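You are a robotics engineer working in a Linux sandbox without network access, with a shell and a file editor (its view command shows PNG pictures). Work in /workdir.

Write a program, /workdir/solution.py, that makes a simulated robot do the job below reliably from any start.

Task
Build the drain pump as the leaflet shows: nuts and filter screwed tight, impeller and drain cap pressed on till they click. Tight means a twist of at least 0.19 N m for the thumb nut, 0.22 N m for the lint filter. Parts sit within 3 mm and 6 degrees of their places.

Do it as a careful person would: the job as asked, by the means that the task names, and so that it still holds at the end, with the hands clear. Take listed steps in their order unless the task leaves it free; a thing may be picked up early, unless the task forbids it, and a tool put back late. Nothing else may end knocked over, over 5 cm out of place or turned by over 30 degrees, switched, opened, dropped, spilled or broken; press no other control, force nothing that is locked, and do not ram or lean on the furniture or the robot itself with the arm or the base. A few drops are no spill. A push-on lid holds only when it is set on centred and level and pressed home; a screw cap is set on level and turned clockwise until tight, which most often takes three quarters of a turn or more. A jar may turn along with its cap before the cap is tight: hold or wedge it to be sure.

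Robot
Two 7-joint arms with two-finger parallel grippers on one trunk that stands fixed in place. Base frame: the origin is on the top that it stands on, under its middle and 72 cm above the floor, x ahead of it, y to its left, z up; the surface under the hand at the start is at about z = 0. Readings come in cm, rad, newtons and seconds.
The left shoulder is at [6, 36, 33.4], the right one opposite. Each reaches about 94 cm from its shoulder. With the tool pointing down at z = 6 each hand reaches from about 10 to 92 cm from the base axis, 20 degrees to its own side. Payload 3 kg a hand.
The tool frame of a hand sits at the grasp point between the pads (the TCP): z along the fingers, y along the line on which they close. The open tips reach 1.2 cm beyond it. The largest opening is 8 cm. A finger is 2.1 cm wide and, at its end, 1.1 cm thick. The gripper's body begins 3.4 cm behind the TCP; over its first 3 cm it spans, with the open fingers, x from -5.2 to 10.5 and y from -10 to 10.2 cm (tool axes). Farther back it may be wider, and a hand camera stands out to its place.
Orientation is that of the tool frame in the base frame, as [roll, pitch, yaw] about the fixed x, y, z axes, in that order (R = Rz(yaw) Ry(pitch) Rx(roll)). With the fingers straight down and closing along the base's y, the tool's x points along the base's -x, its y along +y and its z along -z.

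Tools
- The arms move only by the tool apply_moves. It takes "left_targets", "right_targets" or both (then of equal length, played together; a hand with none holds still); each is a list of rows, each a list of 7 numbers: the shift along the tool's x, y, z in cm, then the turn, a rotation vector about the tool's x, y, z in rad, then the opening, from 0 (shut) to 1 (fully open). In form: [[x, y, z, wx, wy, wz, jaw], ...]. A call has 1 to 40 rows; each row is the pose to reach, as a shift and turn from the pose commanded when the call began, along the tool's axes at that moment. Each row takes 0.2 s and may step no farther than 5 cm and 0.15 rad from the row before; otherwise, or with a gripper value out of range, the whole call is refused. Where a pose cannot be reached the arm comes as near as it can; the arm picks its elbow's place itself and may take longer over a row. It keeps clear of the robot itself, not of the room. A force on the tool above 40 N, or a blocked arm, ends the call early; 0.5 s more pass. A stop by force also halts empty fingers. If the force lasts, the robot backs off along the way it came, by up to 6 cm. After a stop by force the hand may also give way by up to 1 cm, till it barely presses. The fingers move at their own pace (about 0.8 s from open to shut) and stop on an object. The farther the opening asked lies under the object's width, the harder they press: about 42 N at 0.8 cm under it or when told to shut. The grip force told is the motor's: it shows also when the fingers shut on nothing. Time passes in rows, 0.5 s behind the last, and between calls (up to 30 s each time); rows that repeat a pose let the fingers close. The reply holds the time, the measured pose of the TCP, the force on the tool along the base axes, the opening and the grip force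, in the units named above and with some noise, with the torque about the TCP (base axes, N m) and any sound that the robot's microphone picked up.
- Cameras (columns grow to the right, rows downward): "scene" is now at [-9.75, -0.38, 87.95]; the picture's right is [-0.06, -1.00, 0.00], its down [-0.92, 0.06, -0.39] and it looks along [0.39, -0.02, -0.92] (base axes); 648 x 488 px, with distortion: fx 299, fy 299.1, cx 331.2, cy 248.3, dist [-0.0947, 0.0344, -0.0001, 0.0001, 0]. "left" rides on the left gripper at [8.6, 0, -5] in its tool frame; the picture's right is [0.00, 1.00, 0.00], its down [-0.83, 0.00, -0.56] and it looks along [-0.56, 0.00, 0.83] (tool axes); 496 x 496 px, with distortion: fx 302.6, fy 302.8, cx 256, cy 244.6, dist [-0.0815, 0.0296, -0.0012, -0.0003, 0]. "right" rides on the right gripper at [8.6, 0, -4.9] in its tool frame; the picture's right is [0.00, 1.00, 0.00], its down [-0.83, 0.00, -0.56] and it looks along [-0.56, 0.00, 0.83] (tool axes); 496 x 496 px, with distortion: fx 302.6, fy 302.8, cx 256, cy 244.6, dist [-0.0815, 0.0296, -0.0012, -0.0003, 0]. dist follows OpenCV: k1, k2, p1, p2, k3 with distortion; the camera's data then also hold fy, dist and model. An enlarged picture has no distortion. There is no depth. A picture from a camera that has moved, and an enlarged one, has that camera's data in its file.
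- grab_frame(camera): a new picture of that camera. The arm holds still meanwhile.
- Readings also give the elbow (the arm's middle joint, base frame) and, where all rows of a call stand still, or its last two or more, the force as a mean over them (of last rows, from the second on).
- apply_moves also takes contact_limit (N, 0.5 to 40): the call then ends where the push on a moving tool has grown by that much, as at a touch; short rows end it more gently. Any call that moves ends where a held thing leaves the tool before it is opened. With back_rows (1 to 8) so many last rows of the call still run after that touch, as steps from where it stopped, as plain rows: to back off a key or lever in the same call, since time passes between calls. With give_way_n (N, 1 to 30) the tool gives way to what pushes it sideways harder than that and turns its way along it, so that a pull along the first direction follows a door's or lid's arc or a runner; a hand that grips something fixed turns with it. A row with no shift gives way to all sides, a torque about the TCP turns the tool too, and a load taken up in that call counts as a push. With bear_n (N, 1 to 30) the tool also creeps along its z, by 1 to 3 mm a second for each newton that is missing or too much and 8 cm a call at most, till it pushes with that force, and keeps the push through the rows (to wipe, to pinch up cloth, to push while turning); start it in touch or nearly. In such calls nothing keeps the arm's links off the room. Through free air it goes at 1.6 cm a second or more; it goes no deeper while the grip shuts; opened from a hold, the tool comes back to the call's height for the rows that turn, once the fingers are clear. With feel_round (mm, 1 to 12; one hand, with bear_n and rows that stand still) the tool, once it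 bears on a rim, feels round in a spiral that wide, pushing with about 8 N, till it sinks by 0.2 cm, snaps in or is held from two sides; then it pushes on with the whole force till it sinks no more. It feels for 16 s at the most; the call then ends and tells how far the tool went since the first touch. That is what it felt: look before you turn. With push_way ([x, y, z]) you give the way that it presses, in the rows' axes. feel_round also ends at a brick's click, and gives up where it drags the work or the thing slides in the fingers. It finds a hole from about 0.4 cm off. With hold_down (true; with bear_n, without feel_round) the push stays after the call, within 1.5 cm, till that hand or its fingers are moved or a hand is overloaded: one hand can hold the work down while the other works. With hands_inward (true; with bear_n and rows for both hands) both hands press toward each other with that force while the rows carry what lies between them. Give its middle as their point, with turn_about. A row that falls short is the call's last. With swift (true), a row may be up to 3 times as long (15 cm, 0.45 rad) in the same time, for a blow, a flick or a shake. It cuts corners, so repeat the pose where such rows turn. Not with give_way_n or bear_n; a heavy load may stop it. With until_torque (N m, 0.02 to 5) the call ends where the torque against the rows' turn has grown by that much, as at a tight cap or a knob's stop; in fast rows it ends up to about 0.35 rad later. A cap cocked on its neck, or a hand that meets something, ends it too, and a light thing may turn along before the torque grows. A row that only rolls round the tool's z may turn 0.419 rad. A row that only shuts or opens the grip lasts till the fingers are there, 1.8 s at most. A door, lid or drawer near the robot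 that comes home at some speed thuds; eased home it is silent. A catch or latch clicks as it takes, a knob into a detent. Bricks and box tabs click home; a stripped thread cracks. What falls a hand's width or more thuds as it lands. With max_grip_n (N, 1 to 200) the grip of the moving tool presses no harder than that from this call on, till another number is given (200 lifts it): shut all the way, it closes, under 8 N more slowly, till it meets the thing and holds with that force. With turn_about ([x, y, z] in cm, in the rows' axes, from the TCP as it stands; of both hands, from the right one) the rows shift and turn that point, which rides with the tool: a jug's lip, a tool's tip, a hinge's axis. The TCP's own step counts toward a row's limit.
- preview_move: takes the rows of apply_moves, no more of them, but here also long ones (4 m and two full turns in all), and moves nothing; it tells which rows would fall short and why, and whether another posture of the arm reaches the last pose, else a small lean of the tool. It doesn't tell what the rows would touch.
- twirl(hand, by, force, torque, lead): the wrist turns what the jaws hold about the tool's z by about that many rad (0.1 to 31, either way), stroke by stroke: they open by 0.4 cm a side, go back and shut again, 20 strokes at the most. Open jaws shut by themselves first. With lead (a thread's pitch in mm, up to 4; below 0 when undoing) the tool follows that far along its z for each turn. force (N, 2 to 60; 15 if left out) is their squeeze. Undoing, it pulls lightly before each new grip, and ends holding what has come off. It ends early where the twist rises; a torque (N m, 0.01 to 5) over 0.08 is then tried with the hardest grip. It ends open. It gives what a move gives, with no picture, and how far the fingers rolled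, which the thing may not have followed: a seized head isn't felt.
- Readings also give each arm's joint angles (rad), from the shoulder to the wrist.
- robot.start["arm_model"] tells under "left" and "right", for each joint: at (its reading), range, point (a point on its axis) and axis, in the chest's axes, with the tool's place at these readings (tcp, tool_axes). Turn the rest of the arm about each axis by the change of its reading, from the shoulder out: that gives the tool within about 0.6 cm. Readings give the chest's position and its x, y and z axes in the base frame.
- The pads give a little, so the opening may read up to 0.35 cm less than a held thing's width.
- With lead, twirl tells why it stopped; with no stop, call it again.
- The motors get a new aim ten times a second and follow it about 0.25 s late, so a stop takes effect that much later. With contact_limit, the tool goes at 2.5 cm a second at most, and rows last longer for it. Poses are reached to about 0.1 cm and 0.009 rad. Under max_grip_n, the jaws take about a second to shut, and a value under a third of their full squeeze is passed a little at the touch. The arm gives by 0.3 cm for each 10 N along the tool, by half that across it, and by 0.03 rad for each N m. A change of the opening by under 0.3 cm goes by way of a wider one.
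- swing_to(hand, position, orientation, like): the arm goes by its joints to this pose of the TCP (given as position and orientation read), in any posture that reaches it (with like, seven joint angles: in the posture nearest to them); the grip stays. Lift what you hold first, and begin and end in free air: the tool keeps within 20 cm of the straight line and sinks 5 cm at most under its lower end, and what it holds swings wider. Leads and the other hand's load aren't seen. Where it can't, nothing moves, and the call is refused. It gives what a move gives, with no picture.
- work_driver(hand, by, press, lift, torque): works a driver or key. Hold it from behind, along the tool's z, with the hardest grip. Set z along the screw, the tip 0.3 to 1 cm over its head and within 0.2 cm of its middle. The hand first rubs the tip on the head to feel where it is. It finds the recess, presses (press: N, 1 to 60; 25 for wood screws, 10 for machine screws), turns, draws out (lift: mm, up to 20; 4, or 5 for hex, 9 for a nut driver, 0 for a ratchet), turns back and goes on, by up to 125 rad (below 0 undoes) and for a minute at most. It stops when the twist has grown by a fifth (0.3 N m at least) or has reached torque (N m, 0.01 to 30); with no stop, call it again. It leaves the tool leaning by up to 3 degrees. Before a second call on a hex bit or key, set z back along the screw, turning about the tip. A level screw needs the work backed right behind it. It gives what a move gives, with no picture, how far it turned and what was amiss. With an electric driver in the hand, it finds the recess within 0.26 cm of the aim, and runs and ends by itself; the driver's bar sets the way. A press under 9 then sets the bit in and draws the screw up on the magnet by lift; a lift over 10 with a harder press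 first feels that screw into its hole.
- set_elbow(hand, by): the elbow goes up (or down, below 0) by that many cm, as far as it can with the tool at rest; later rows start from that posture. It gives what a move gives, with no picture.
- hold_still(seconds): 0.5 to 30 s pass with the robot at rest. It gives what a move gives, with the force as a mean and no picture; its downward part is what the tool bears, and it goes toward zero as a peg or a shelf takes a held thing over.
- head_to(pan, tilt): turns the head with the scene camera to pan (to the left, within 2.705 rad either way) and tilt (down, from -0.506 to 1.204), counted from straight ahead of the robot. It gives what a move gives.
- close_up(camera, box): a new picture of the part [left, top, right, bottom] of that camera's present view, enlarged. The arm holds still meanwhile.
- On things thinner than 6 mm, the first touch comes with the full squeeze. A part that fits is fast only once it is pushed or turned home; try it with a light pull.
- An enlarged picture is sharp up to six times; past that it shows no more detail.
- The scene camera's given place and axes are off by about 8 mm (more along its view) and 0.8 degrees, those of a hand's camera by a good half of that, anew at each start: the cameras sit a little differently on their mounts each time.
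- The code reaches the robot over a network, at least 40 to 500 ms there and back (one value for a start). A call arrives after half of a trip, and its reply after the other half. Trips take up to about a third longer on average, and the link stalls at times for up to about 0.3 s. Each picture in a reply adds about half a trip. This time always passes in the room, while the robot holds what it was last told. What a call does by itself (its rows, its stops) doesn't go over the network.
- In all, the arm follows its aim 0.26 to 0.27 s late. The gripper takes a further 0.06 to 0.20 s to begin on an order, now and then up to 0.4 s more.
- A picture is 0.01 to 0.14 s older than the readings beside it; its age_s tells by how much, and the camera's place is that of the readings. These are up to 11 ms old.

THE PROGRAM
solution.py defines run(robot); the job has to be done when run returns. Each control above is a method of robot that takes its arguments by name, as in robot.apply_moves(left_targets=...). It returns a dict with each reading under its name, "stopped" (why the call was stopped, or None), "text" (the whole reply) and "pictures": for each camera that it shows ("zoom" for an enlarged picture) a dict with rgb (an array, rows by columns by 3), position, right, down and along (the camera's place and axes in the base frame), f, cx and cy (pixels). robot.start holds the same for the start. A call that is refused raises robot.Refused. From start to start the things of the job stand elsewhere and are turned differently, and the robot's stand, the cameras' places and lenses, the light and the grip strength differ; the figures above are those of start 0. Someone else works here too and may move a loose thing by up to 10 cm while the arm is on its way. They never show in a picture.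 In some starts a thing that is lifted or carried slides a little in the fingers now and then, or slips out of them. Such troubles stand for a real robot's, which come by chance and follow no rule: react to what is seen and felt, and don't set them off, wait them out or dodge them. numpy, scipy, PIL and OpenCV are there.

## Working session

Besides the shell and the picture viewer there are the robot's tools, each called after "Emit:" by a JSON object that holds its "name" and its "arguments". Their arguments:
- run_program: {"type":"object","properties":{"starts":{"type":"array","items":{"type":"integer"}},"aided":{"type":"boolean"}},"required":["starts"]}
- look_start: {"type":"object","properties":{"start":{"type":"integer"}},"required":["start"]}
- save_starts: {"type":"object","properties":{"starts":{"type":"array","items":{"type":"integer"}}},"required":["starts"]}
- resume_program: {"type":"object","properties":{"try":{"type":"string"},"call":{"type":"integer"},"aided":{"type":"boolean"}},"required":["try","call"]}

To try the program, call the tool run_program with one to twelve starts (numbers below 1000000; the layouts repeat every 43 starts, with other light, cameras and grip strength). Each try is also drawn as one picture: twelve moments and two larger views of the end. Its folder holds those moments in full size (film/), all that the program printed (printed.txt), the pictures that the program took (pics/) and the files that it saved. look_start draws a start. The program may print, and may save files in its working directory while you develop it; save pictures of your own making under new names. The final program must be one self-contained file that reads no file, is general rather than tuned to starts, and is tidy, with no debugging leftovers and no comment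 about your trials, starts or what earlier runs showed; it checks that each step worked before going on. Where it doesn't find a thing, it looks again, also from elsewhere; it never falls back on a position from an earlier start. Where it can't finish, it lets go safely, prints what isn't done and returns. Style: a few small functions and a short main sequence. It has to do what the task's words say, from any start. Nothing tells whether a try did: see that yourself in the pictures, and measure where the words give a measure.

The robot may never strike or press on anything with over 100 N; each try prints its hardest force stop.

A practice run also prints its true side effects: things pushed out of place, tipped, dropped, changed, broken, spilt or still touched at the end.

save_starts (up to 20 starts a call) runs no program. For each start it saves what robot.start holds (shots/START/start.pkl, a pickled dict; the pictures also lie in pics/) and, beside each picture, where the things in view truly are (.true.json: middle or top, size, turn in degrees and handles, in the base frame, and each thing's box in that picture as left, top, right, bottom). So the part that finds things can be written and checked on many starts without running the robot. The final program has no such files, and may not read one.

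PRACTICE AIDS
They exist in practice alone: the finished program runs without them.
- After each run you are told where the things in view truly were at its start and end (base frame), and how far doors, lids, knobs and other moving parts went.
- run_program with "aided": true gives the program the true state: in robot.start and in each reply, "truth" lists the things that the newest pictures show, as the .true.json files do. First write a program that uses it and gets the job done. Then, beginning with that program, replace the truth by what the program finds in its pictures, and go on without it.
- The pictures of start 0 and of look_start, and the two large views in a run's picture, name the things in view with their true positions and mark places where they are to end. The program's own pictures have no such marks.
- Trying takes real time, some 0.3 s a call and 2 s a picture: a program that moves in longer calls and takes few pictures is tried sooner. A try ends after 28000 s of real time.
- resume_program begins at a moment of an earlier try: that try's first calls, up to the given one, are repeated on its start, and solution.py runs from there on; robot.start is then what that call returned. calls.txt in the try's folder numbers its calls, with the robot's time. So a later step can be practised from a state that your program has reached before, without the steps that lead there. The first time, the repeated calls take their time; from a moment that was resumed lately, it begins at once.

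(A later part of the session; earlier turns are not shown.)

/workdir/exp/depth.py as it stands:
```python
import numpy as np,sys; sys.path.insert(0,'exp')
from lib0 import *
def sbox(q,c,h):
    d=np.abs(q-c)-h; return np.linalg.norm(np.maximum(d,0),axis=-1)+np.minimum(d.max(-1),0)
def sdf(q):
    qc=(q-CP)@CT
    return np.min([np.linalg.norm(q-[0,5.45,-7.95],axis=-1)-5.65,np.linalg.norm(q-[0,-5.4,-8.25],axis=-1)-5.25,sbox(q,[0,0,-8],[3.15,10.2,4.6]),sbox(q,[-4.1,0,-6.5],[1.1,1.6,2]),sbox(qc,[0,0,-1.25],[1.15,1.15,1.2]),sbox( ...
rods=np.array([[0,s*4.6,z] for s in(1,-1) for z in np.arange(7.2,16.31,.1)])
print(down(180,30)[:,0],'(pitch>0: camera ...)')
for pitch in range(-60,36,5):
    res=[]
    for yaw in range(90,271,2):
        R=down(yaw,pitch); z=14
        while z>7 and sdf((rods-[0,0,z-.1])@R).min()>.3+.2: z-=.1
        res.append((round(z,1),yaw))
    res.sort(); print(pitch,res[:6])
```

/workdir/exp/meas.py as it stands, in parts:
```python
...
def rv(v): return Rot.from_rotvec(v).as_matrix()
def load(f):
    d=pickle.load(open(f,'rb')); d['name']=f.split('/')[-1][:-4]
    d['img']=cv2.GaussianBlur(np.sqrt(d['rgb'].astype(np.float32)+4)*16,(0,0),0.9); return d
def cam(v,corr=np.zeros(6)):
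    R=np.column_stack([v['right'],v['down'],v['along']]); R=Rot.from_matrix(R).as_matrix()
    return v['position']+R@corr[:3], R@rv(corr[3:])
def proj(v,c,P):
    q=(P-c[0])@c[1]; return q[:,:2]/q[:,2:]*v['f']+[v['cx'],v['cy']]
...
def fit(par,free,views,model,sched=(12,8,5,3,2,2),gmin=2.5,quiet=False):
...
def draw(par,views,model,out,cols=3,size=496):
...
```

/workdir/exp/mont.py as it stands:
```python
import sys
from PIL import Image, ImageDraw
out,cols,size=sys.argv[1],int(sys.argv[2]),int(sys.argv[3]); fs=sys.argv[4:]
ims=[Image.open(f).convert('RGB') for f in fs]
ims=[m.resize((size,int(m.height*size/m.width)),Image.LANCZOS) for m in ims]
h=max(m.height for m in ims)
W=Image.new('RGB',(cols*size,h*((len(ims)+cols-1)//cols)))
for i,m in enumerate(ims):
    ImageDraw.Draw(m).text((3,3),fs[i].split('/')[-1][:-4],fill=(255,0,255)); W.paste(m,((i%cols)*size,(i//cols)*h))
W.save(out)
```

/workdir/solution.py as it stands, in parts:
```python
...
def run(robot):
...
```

View /workdir/pics/a.png

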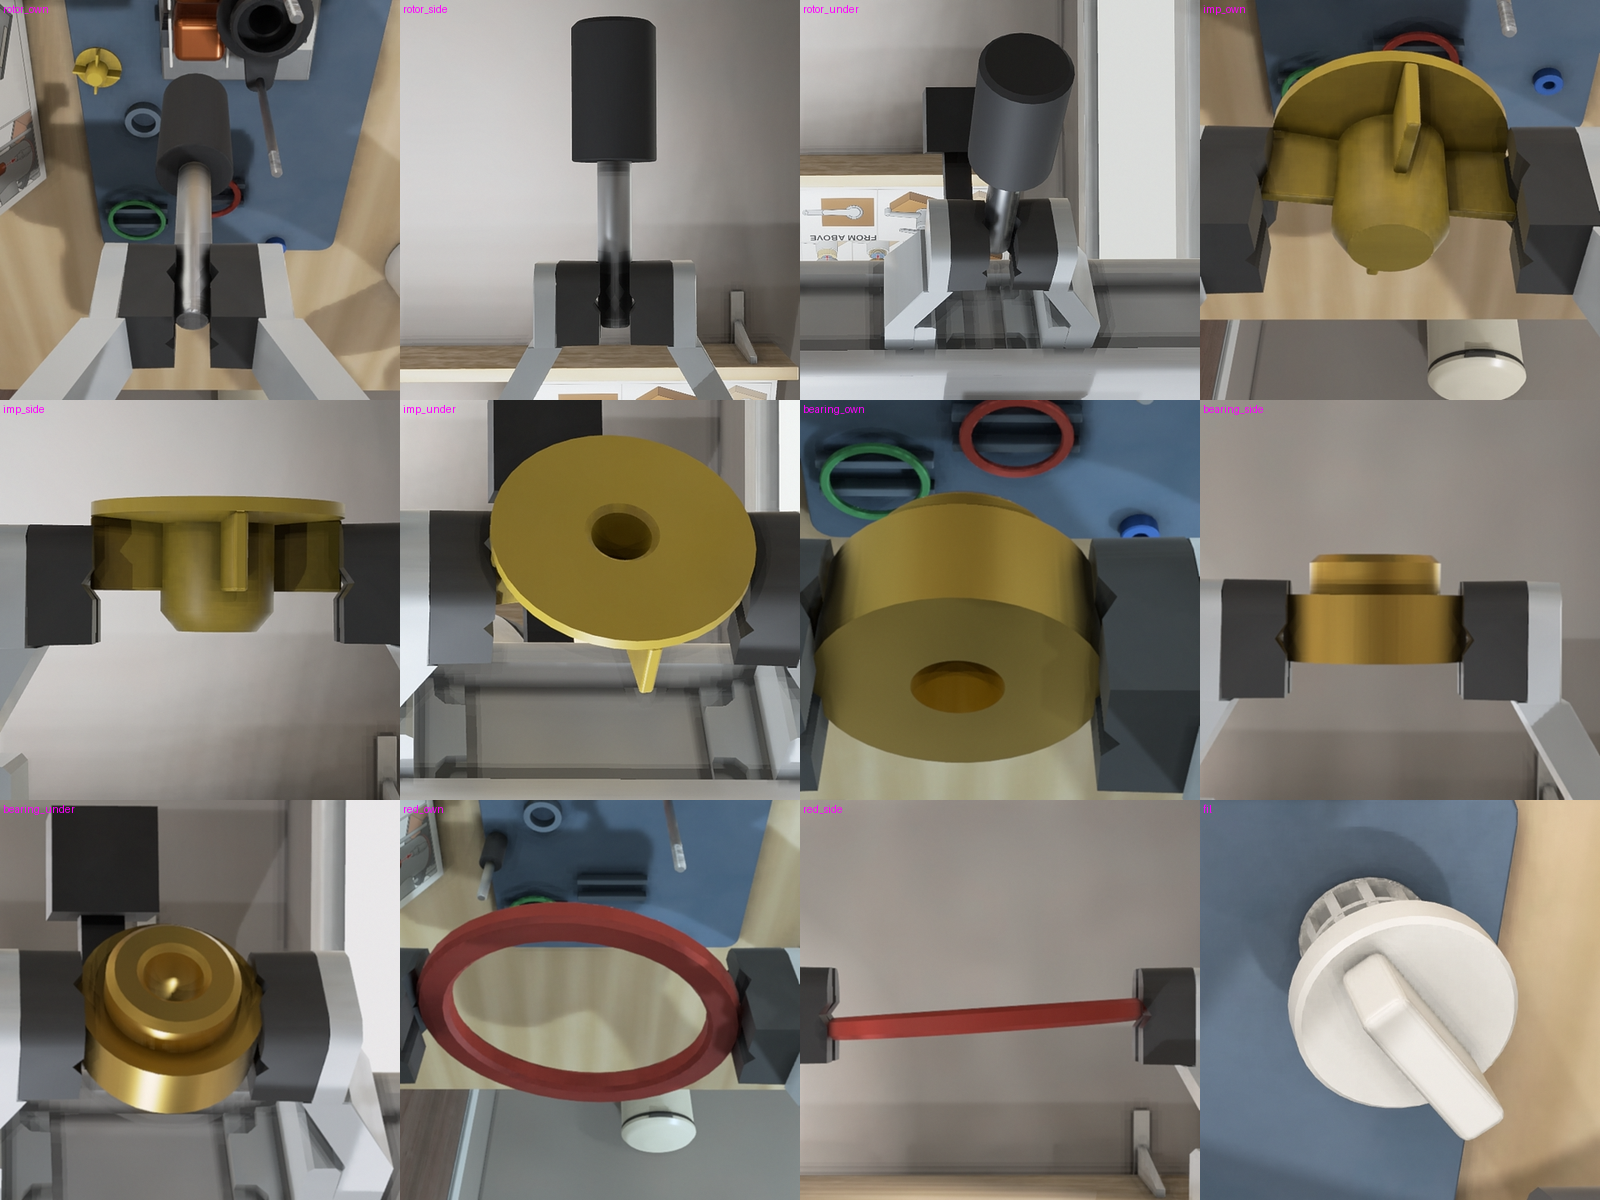

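```bash
cd /workdir; cat exp/e10.py; python3 -c "
import pickle;p=pickle.load(open('exp/p_motor.pkl','rb'));print({k:round(float(v),3) for k,v in p.items()})"; python3 exp/depth.py; python3 exp/mont.py pics/a.png 4 400 runs/006_start0/h_{120,180,240,290}.png runs/016_start101/hous_{own,side,side180,side225,side315,under}.png runs/006_start0/mz_right_{180,top}.png
```

```text
def run(robot):
    L,R=Arm(robot,'left'),Arm(robot,'right')
    M=np.array([30.5,2,7.5])
    L.go([40,50,40],down(180)); R.go([40,-40,40],down(180))
    for a,yaws in((L,[180,240,110]),(R,[250,180,140])):
        for y in yaws:
            aim(a,M,y,0,26); zoom(robot,a,f'm_{a.side}_{y}',M+[0,0,3],9)
        a.go(a.cp+[0,0,4]); a.go(None,down(180))
        aim(a,M,180,25,24); zoom(robot,a,f'm_{a.side}_top',M+[0,0,3],9)
        a.go(a.cp+[0,0,8])
        if a is L: L.go([40,50,40],down(180))
    def pick(name,P,dz,w,yaw=180):
        for k in range(3):
            R.go([*R.cp[:2],28]); R.go([*P[:2],28],down(yaw),jaw=min(1,(w+1.6)/8)); fine(R,[*P[:2],P[2]+dz+4],down(yaw))
            ts=truth(robot.grab_frame(camera='right'),name)
            Q=np.array(min(ts,key=lambda t:np.linalg.norm(np.array(t[0])-P))[0]) if ts else P
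            if np.linalg.norm(Q-P)<.5: break
            P=Q
        R.go([*P[:2],P[2]+dz],down(yaw),step=1,contact_limit=10,hold=1); R.go(jaw=0,hold=3); print(name,'gap',R.gap,R.p)
        at=R.p.copy()
        r=R.go([*R.cp[:2],28],step=3); print(r['stopped'] or '',end='')
        return at,yaw,w
    def show(n,c,rad,yaws=(270,)):
        R.go([35,-3,32],down(270)); R.go([35,-3,32],down(270)); look(L,[35,21,32-c],[35,-3,32-c])
        zoom(robot,R,n+'_own',R.p+R.R@[0,0,c],rad)
        zoom(robot,L,n+'_side',R.p+R.R@[0,0,c],rad)
        R.go([38,-3,35],down(270,-45),hold=2); zoom(robot,L,n+'_under',R.p+R.R@[0,0,c],rad)
        R.go([35,-3,32],down(270)); 
        for y in yaws[1:]:
            R.go([35,-5,32],down(y),hold=2); zoom(robot,L,n+f'_side{y}',R.p+R.R@[0,0,c],rad)
        L.go([40,50,40],down(180))
    def back(at,yaw,w):
        R.go([*at[:2],28],down(yaw)); R.go(at+[0,0,2],down(yaw),hold=1); R.go(at,down(yaw),step=.5,contact_limit=5); R.go(jaw=min(1,(w+1)/8),hold=3)
    h=pick('shaft seal',np.array([26.4,31.7,1.5]),.9,2.2,300); show('seal',.8,1.8); back(*h)
    h=pick('lint',np.array([15.2,-8.5,3.6]),3.4,1.2,216-90); show('fil',3.3,5,(270,225)); back(*h)
    h=pick('nut',np.array([43.6,-19.2,2.2]),1,2.5,180); show('nut',1,2); back(*h)
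    h=pick('housing',np.array([33.8,-16.3,5.1]),3.6,5.8,186); show('hous',3.6,7,(270,225,180,315)); back(*h)
    h=pick('drain cap',np.array([43.5,-9.3,2]),1,1.8,180); show('cap',1,1.8); back(*h)
{'X': 25.5, 'Y': 1.973, 'yaw': 0.001, 'rb': 1.046, 'rb2': 1.143, 'zb': 7.116, 'zi': 6.956, 'ri': 1.848, 'zs': 8.135, 'rs2': 2.102, 'rs': 2.256, 'zs1': 7.99, 'zf': 7.242, 'rf': 3.103, 'zf0': 6.425, 'ry': 4.62, 'rr': 0.296, 'zt': 16.387, 'px': 1.244, 'pw': 5.924, 'pl': 7.99, 'ph': 1.013, 'R0': -0.439, 'R1': -0.224, 'R2': -1.32, 'R3': -0.003, 'R4': 0.005, 'R5': -0.006, 'L0': 0.369, 'L1': 0.158, 'L2': 0.398, 'L3': 0.003, 'L4': 0.001, 'L5': -0.004, 'Ldx': 0.009, 'Ldy': 0.106, 'Ldz': -0.04}
[-8.66025404e-01  1.06057524e-16  5.00000000e-01] (pitch>0: camera ...)
-60 [(6.9, 170), (6.9, 172), (6.9, 174), (6.9, 176), (6.9, 178), (6.9, 180)]
-55 [(6.9, 176), (6.9, 178), (6.9, 180), (6.9, 182), (6.9, 184), (11.9, 186)]
-50 [(11.3, 180), (12.0, 182), (12.2, 184), (12.4, 186), (12.6, 178), (12.6, 188)]
-45 [(12.6, 182), (12.6, 184), (12.7, 186), (12.9, 188), (13.1, 180), (13.2, 190)]
-40 [(13.0, 184), (13.1, 186), (13.3, 182), (13.3, 188), (13.5, 190), (13.6, 180)]
-35 [(13.4, 186), (13.5, 184), (13.5, 188), (13.7, 182), (13.7, 190), (13.8, 192)]
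-30 [(13.6, 186), (13.7, 188), (13.8, 184), (13.8, 190), (13.9, 182), (13.9, 192)]
-25 [(13.8, 188), (13.9, 186), (13.9, 190), (14, 90), (14, 92), (14, 94)]
-20 [(13.9, 190), (14, 90), (14, 92), (14, 94), (14, 96), (14, 98)]
-15 [(13.3, 90), (13.3, 92), (13.3, 94), (13.3, 266), (13.3, 268), (13.3, 270)]
-10 [(11.4, 90), (11.4, 92), (11.4, 94), (11.4, 266), (11.4, 268), (11.4, 270)]
-5 [(11.7, 244), (11.8, 242), (11.9, 90), (11.9, 92), (11.9, 94), (11.9, 96)]
0 [(11.6, 118), (11.6, 242), (11.9, 120), (11.9, 240), (12.1, 116), (12.1, 122)]
5 [(11.8, 118), (12.4, 242), (12.5, 116), (12.5, 244), (12.6, 114), (12.6, 246)]
10 [(13.1, 90), (13.1, 92), (13.1, 94), (13.1, 96), (13.1, 98), (13.1, 100)]
15 [(13.4, 90), (13.4, 92), (13.4, 94), (13.4, 96), (13.4, 264), (13.4, 266)]
20 [(13.9, 170), (14, 90), (14, 92), (14, 94), (14, 96), (14, 98)]
25 [(13.8, 172), (13.9, 170), (13.9, 174), (14, 90), (14, 92), (14, 94)]
30 [(13.6, 174), (13.7, 172), (13.8, 170), (13.8, 176), (13.9, 168), (13.9, 178)]
35 [(13.4, 174), (13.5, 172), (13.5, 176), (13.7, 170), (13.7, 178), (13.8, 168)]
```

View /workdir/pics/a.png

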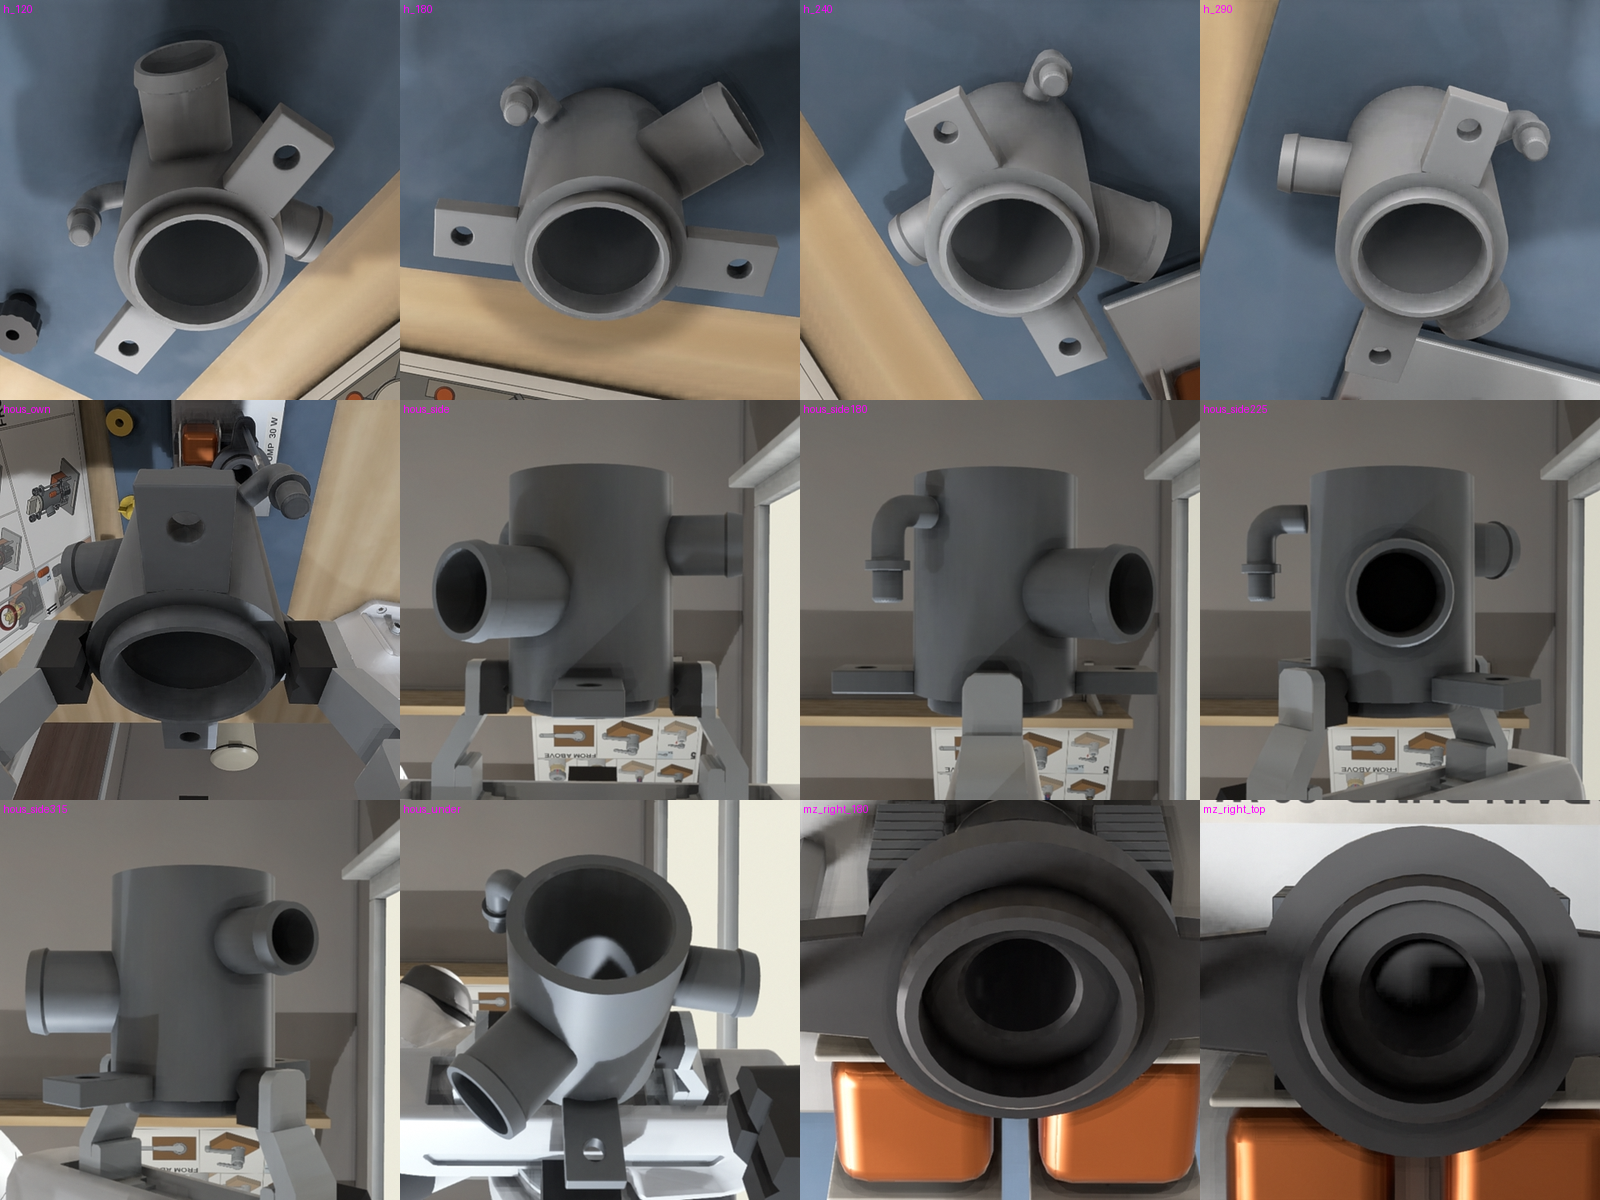

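```bash
cd /workdir; cat > exp/m_calib.py <<'E'
from m_motor import *
import glob
P0=pickle.load(open('exp/p_motor.pkl','rb'))
def calib(run,X=30.5,Y=2.0):
    p=dict(P0,X=X,Y=Y,yaw=0,Ldx=0,Ldy=0,Ldz=0,zi=7.1)
    for s,side in(('R','right'),('L','left')):
        W=[load(f) for f in sorted(glob.glob(f'runs/{run}/m_{side}_*.pkl'))]
        for v in W: v['side']=s
        C=[s+str(i) for i in range(6)]
        for c in C: p[c]=0
        p=fit(p,C[:3],W,model,(30,25,20,14),quiet=True)
        p=fit(p,C,W,model,(14,10,8,6,4,3,2))
    pickle.dump(p,open(f'exp/cal_{run[:3]}.pkl','wb')); return p
if __name__=='__main__':
    for r in('008_start15','013_start58','016_start101'): calib(r)
E
time python3 exp/m_calib.py; grep -n "h_" runs/006_start0/solution.py | tail -3; python3 - <<'E'
import pickle,numpy as np
for f in ['runs/006_start0/h_180.pkl','runs/006_start0/fil.pkl','runs/016_start101/hous_own.pkl','runs/016_start101/hous_side.pkl']:
    v=pickle.load(open(f,'rb')); print({k:(np.round(x,2) if isinstance(x,np.ndarray) else x) for k,x in v.items() if k!='rgb'})
E
```

```text
n 2545 med 0.56 R0=0.354 R1=-0.011 R2=0.296 R3=0.0027 R4=0.0061 R5=-0.0029
n 2387 med 0.69 L0=0.462 L1=-0.213 L2=-0.622 L3=-0.0063 L4=-0.0027 L5=0.0006
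n 2611 med 0.5 R0=0.120 R1=-0.149 R2=-0.474 R3=0.0109 R4=0.0062 R5=-0.0066
n 2396 med 0.49 L0=-0.291 L1=0.310 L2=-0.163 L3=0.0026 L4=-0.0006 L5=0.0001
n 2623 med 0.47 R0=0.275 R1=0.448 R2=-0.167 R3=-0.0010 R4=0.0062 R5=-0.0014
n 2353 med 0.7 L0=0.326 L1=0.134 L2=0.054 L3=-0.0047 L4=-0.0037 L5=-0.0027
72:                aim(a,H,y,0,26); zoom(robot,a,f'h_{y}',H,7)
{'position': array([ 18.89, -15.41,  31.  ]), 'right': array([-0.  ,  0.98, -0.21]), 'down': array([0.83, 0.12, 0.55]), 'along': array([ 0.56, -0.17, -0.81]), 'f': 996.5, 'cx': 9.9, 'cy': 322.5, 'age_s': 0.049, 'tcp': array([ 27.42, -16.41,  26.1 ]), 'tR': array([[-1.  , -0.  , -0.  ],
       [-0.  ,  0.98, -0.21],
       [ 0.  , -0.21, -0.98]]), 'gap': 7.99}
{'position': array([ 27.73, -39.21,  30.22]), 'right': array([-1.  ,  0.  ,  0.01]), 'down': array([0.  , 0.92, 0.38]), 'along': array([-0.  ,  0.38, -0.92]), 'f': 1424.6, 'cx': -164.9, 'cy': 40.5, 'age_s': 0.034, 'tcp': array([ 27.7 , -31.81,  23.59]), 'tR': array([[-0.  , -1.  , -0.01],
       [-0.98,  0.  , -0.2 ],
       [ 0.2 ,  0.01, -0.98]]), 'gap': 7.99}
{'position': array([ 35.09, -11.55,  37.13]), 'right': array([-1., -0., -0.]), 'down': array([-0.01,  0.83,  0.56]), 'along': array([-0.  ,  0.56, -0.83]), 'f': 399.6, 'cx': 248.4, 'cy': 165.5, 'age_s': 0.023, 'tcp': array([35.05, -2.97, 32.01]), 'tR': array([[ 0., -1.,  0.],
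       [-1., -0., -0.],
       [ 0., -0., -1.]]), 'gap': 5.72}
{'position': array([34.86, 21.02, 28.41]), 'right': array([ 1.,  0., -0.]), 'down': array([ 0.  , -0.01,  1.  ]), 'along': array([ 0.  , -1.  , -0.01]), 'f': 836.0, 'cx': 243.6, 'cy': 239.2, 'age_s': 0.033, 'tcp': array([34.98, 11.97, 32.59]), 'tR': array([[-0.  ,  1.  , -0.  ],
       [ 0.57, -0.  , -0.82],
       [-0.82, -0.  , -0.57]]), 'gap': 8.0}
real	0m28.513s
user	0m17.933s
sys	0m7.544s
```

```bash
cd /workdir; cat > exp/m_hous.py <<'E'
import sys; sys.path.insert(0,'exp')
from meas import *
I=np.eye(3)
P6=pickle.load(open('exp/p_motor.pkl','rb')); P16=pickle.load(open('exp/cal_016.pkl','rb'))
V=[]
for y in(120,180,240,290):
    v=load(f'runs/006_start0/h_{y}.pkl'); v['side']='R'; v['o']='a'; V.append(v)
own=load('runs/016_start101/hous_own.pkl')
def hpose(n):
    yaw={'side':270,'side225':225,'side180':180,'side315':315}[n]
    a=np.radians(yaw); x=np.array([np.cos(a),np.sin(a),0]); z=np.array([0,0,-1.])
    return
W=[]
for n,yaw,pos in(('own',270,[35,-3,32]),('side',270,[35,-3,32]),('side180',180,[35,-5,32]),('side225',225,[35,-5,32]),('side315',315,[35,-5,32])):
    v=load(f'runs/016_start101/hous_{n}.pkl'); v['side']='S' if n=='own' else 'T'; v['o']=n; v['k']=.6 if n=='own' else 1; W.append(v)
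def pipe(az):  # z along horizontal direction az
    return rv([0,0,az])@rv([0,np.pi/2,0])
def model(p,v):
    g=type('G',(),p); k=v['o']
    R=rv([p.get(k+'rx',0),p.get(k+'ry',0),0])@rv([0,0,p[k+'yaw']]); o=np.array([p[k+'x'],p[k+'y'],p[k+'z']])
    S=[('rev',R,o,[(g.ri0,0),(g.r,0),(g.r,g.h),(g.rc,g.h),(g.rc,g.H-g.cc),(g.rc-g.cc,g.H),(g.ri,g.H),(g.ri,g.zi),(g.ri0,g.zi-.01)],(8,))]
    S.append(('box',R,o+R@[0,0,(g.e0+g.e1)/2],[g.ew,g.el,(g.e1-g.e0)/2]))
    S[-1]=('box',R,o+R@[0,(g.el+2.7)/2,(g.e0+g.e1)/2],[g.ew,(g.el-2.7)/2,(g.e1-g.e0)/2])
    S.append(('box',R,o+R@[0,-(g.el+2.7)/2,(g.e0+g.e1)/2],[g.ew,(g.el-2.7)/2,(g.e1-g.e0)/2]))
    for s in(1,-1): S.append(('rev',R,o+R@[0,s*g.hy,0],[(g.hr,g.e1+.02),(g.hr+.001,g.e1+.03)],(1,)))
    S.append(('rev',R@pipe(g.ia),o+R@[0,0,g.iz],[(g.iri,2.4),(g.ir,2.4),(g.ir,g.il-g.ib),(g.ir2,g.il-g.ib),(g.ir3,g.il),(g.iri,g.il)],(0,1,2)))
    S.append(('rev',R@pipe(g.oa),o+R@[0,g.oy,g.oz],[(g.ori,2.),(g.or1,2.),(g.or1,g.ol-g.ob),(g.or2,g.ol-g.ob),(g.or3,g.ol),(g.ori,g.ol)],(0,1,2)))
    S.append(('rev',R,o+R@[g.nx,g.ny,0],[(0,1.9),(g.nr0,1.9),(g.nr0,g.f0),(g.fr,g.f0),(g.fr,g.f1),(g.nr,g.f1),(g.nr,g.nz-.1),(g.nr-.1,g.nz),(0,g.nz)],(1,)))
    return S
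p={s+str(i):P[t+str(i)] for s,P,t in(('R',P6,'R'),('S',P16,'R'),('T',P16,'L')) for i in range(6)}
p.update(ri0=2.3,r=2.9,h=7.6,rc=2.3,H=8.1,cc=.1,ri=1.95,zi=6.8,e0=6.8,e1=7.4,ew=1.0,el=5.6,hy=4.6,hr=.4,ia=np.radians(135),iz=4.1,iri=1.3,ir=1.5,il=5.8,ib=.5,ir2=1.6,ir3=1.55,oa=0.1,oy=.3,oz=2.5,ori=.75,or1=1.,ol=5.3,ob=.5,or2=1.1,or3=1.05,nx=-3.2,ny=-3.2,nr0=.5,f0=3.3,fr=.7,f1=3.5,nr=.48,nz=4.5)
p.update(ax=33.2,ay=-14,az=1,ayaw=0)
for v,(yaw,pos) in zip(W,((270,[35,-3]),(270,[35,-3]),(180,[35,-5]),(225,[35,-5]),(315,[35,-5]))):
    k=v['o']; p.update({k+'x':pos[0],k+'y':pos[1],k+'z':32-7.65,k+'yaw':np.radians(yaw-270)})
if __name__=='__main__':
    draw(p,V+W,model,'pics/m.png')
E
python3 exp/m_hous.py
```

```text
(no output)
```

View /workdir/pics/m.png

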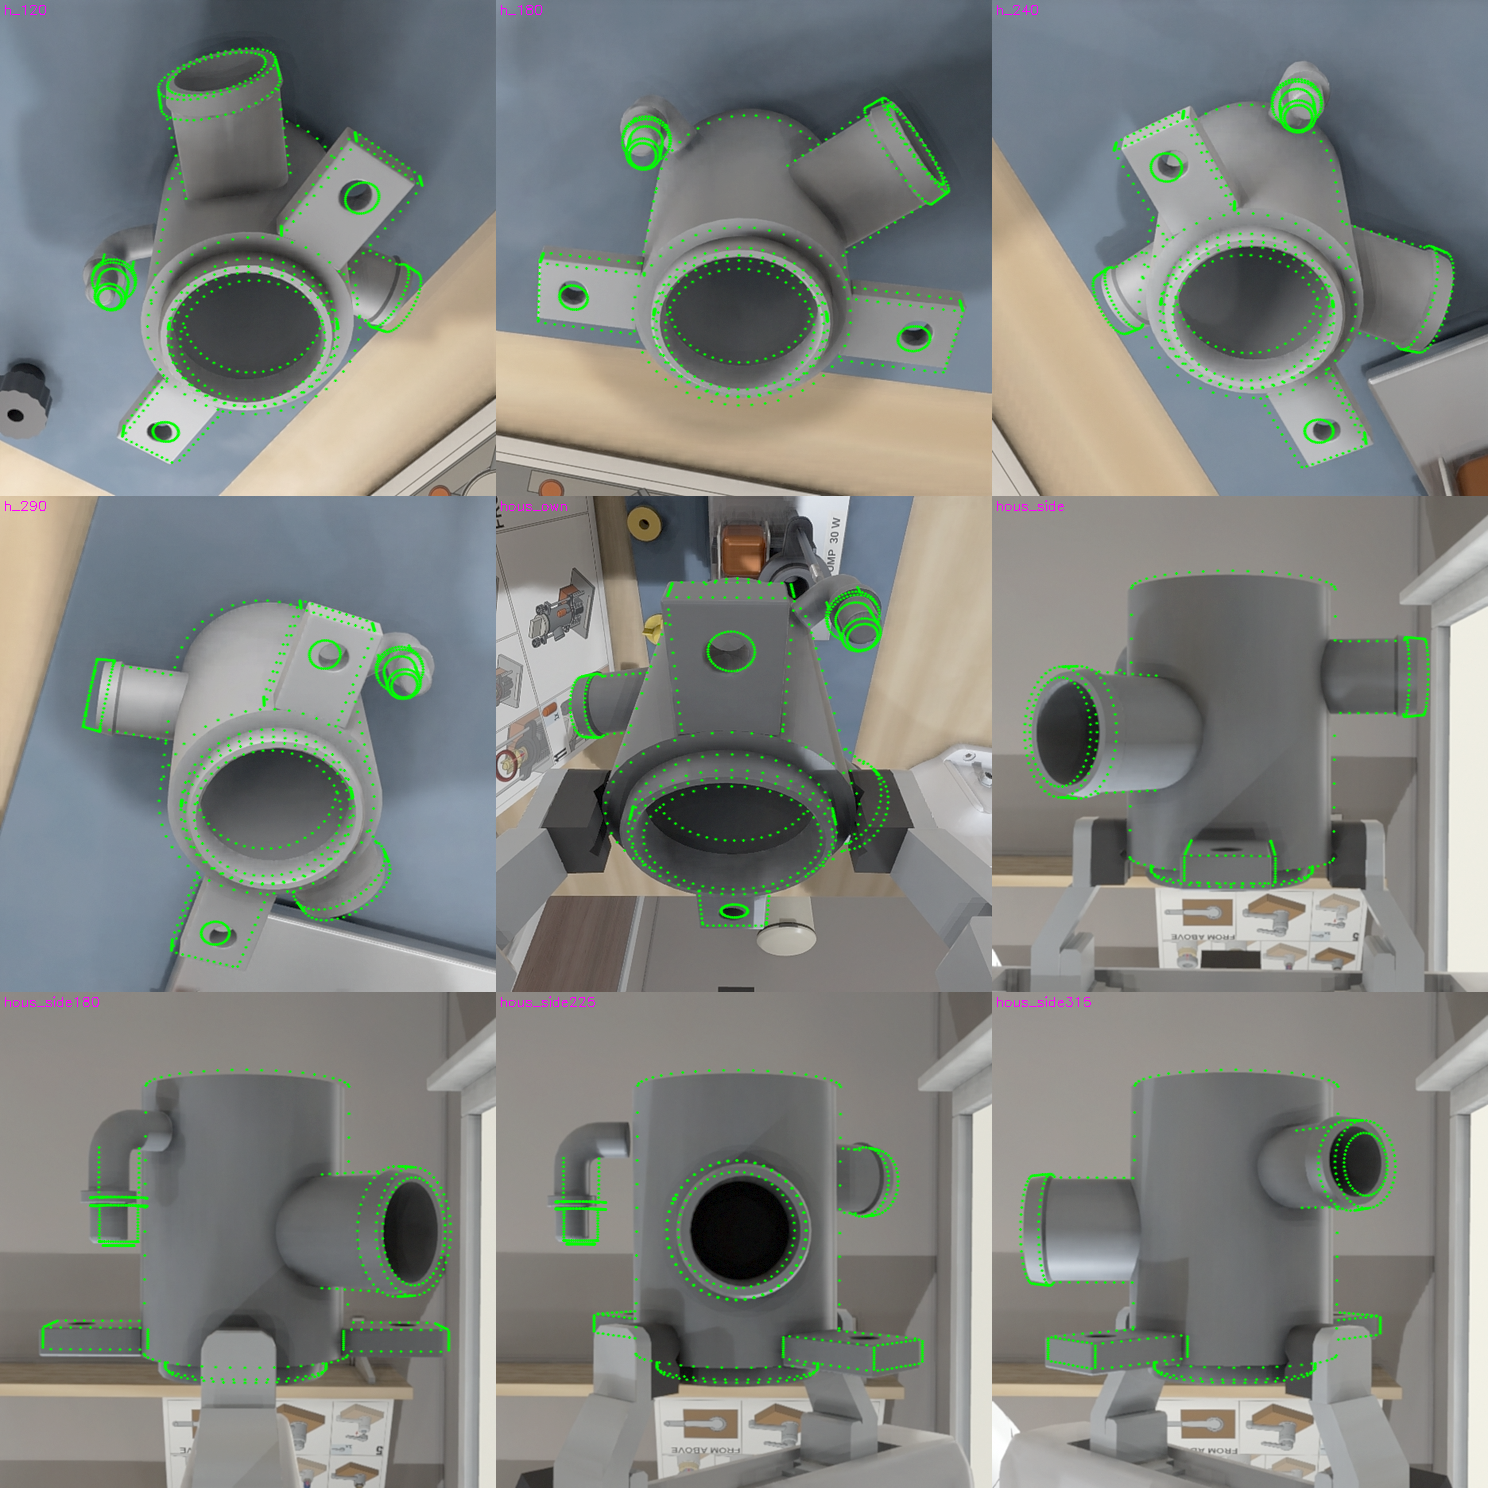

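```bash
cd /workdir; cat > exp/m_hous2.py <<'E'
from m_hous import *
A=V+W
pose=['ax','ay','ayaw']+[v['o']+k for v in W for k in('x','y','z','yaw')]
p=fit(p,pose,A,model,(12,8,6))
G='r h rc H ri zi e0 e1 ew el hy hr ia iz iri ir il ib ir2 ir3 oa oy oz ori or1 ol ob or2 or3 nx ny nr0 f0 fr f1 nr nz'.split()
p=fit(p,pose+['nx','ny','nz','ol','oz','oa','il','iz'],A,model,(8,6))
p=fit(p,pose+G+['az','ownrx','ownry'],A,model,(5,4,3,2,2))
pickle.dump(p,open('exp/p_hous.pkl','wb'))
draw(p,[A[i] for i in(0,1,2,4,6,7)],model,'pics/m.png',size=600)
E
time python3 exp/m_hous2.py | tail -1
```

```text
n 6103 med 0.4 ax=32.976 ay=-14.014 ayaw=0.001 ownx=35.050 owny=-3.062 ownz=24.377 ownyaw=0.002 sidex=35.198 sidey=-2.735 sidez=24.437 sideyaw=0.058 side180x=34.864 side180y=-5.090 side180z=24.440 side180yaw=-1.573 side225x=34.912 side225y=-5.015 side225z=24.429 side225yaw=-0.784 side315x=34.897 side315y=-5.090 side315z=24.406 side315yaw=0.788 r=2.903 h=7.523 rc=2.264 H=8.156 ri=2.108 zi=7.029 e0=6.710 e1=7.480 ew=0.988 el=5.597 hy=4.615 hr=0.379 ia=2.304 iz=4.039 iri=1.236 ir=1.456 il=5.673 ib=0.501 ir2=1.557 ir3=1.452 oa=0.167 oy=0.045 oz=2.378 ori=0.835 or1=1.059 ol=5.261 ob=0.506 or2=1.143 or3=1.044 nx=-3.318 ny=-3.302 nr0=0.481 f0=3.310 fr=0.696 f1=3.358 nr=0.482 nz=4.360 az=1.018 ownrx=-0.007 ownry=0.004
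real	0m24.976s
user	0m25.224s
sys	0m0.768s
```

View /workdir/pics/m.png

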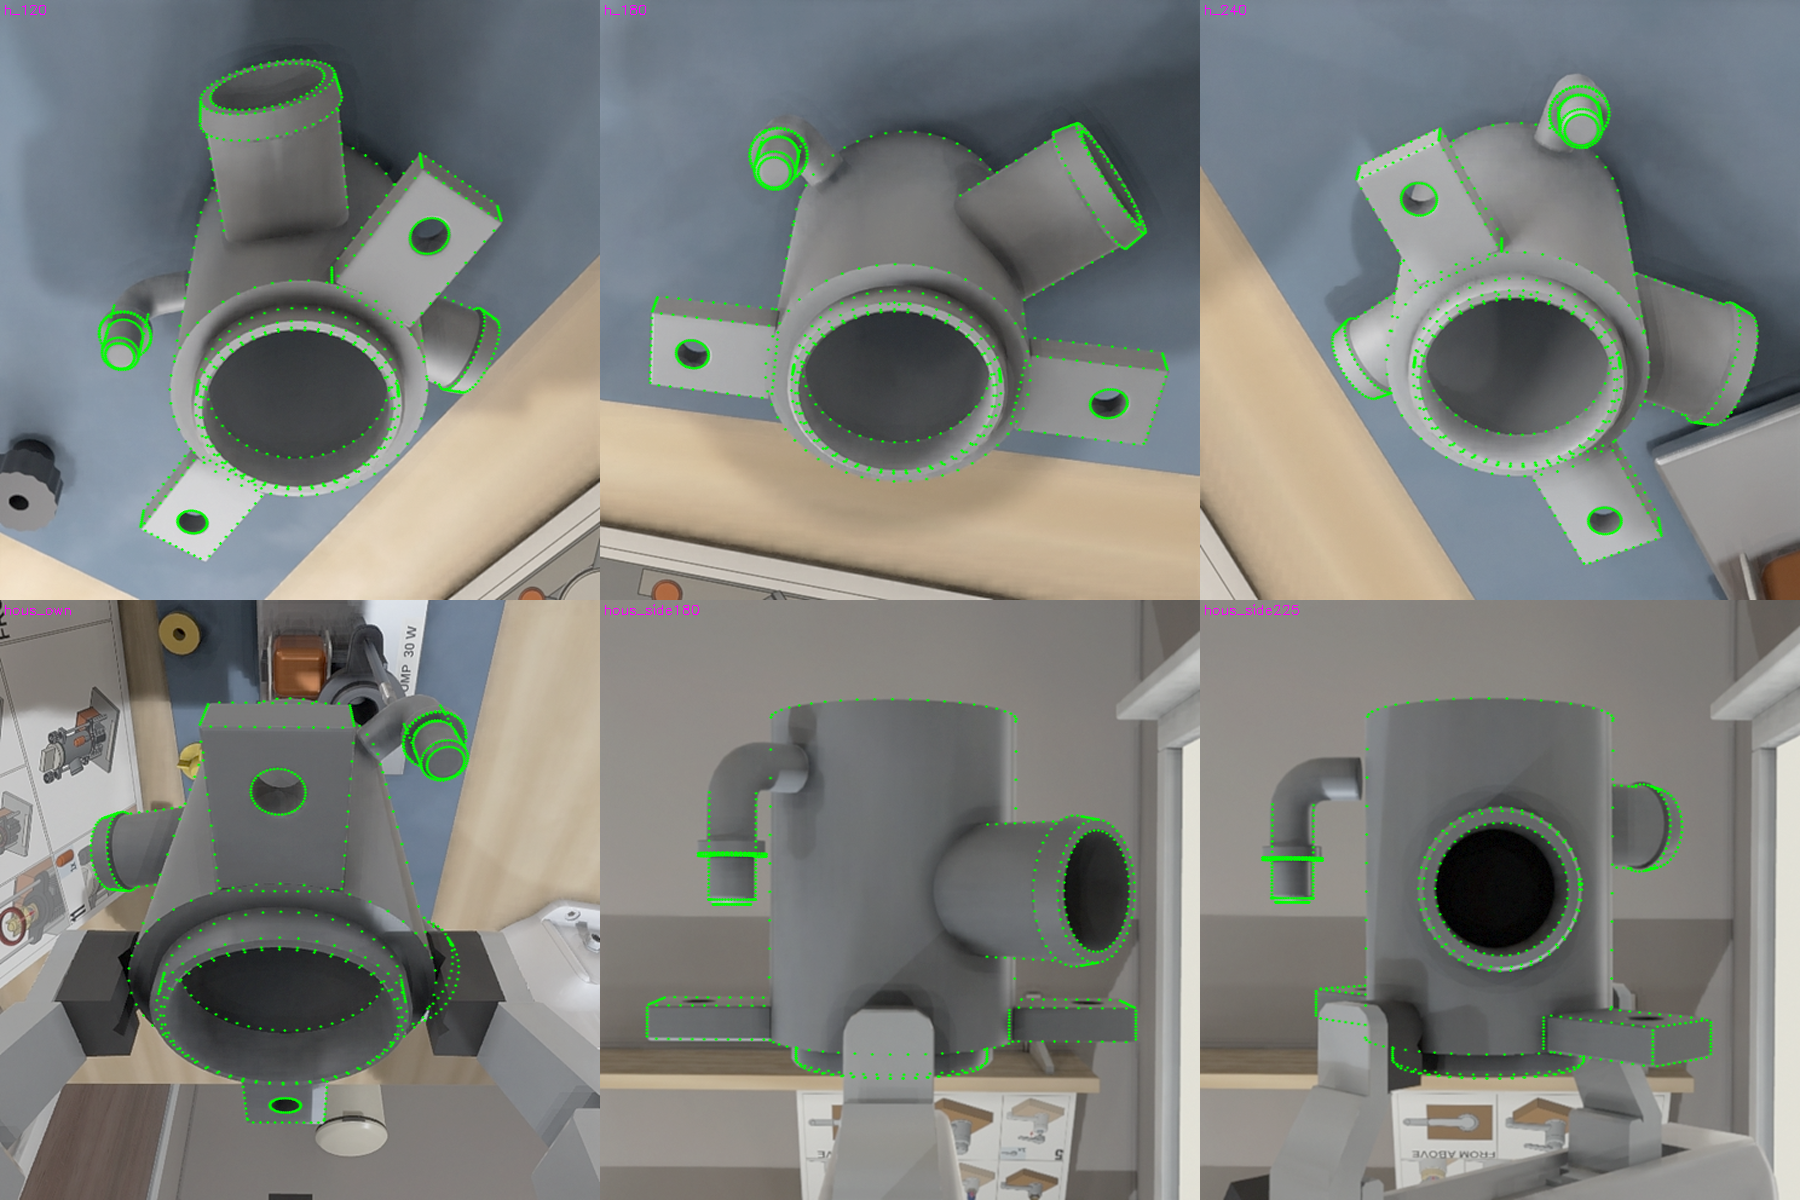

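```bash
cd /workdir; cat > exp/m_side.py <<'E'
# rectify side views onto the plane through the part's axis and draw a mm grid
import sys; sys.path.insert(0,'exp')
from meas import *
ims=[]
for run,n,h in(('013_start58','rotor',3.8),('013_start58','imp',2.1),('008_start15','bearing',1.6),('016_start101','seal',1.4),('016_start101','nut',1.6),('016_start101','cap',1.4)):
    p=pickle.load(open(f'exp/cal_{run[:3]}.pkl','rb')); v=load(f'runs/{run}/{n}_side.pkl'); o=load(f'runs/{run}/{n}_own.pkl')
    c=cam(v,np.array([p['L'+str(i)] for i in range(6)])); ctr=o['tcp']+[0,0,{'rotor':-3.0,'imp':-.65,'bearing':-.55,'seal':-.8,'nut':-1,'cap':-1}[n]]
    N=600;u=np.linspace(-h,h,N);X,Z=np.meshgrid(u,-u)
    P=np.c_[X.ravel(),0*X.ravel(),Z.ravel()]+ctr
    uv=proj(v,c,P).astype(np.float32).reshape(N,N,2)
    im=cv2.remap((255*(v['rgb']/255.)**.6).astype(np.uint8),uv[...,0],uv[...,1],cv2.INTER_CUBIC)
    for t in np.arange(-4,4.01,.1):
        k=int(round((t+h)/(2*h)*(N-1))); L=14 if abs(t*2-round(t*2))<.01 else 6
        cv2.line(im,(k,0),(k,L),(255,0,0)); cv2.line(im,(0,k),(L,k),(255,0,0))
        if L>6: cv2.putText(im,f'{-t:.1f}',(16,k+4),0,.4,(255,0,0)); cv2.putText(im,f'{t:.1f}',(k-10,26),0,.4,(255,0,0))
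    ims.append(im); print(n,'px/cm',N/2/h,'cam dz',(c[0]-ctr).round(2),'gap',o['gap'])
cv2.imwrite('pics/m.png',np.vstack([np.hstack(ims[:3]),np.hstack(ims[3:])])[...,::-1])
E
python3 exp/m_side.py;  python3 exp/mont.py pics/a.png 5 330 runs/016_start101/{seal,nut,cap}_{own,under}.png runs/006_start0/{nut,seal,rot,imp}.png
```

```text
rotor px/cm 78.94736842105263 cam dz [ 0.04 22.19  0.25] gap 0.66
imp px/cm 142.85714285714286 cam dz [-0.26 22.28  0.69] gap 3.63
bearing px/cm 187.5 cam dz [ 0.   22.55 -0.24] gap 2.65
seal px/cm 214.2857142857143 cam dz [ 0.18 23.92  0.09] gap 2.08
nut px/cm 187.5 cam dz [ 0.12 24.09  0.05] gap 2.39
cap px/cm 214.2857142857143 cam dz [ 0.22 24.05  0.26] gap 1.62
```

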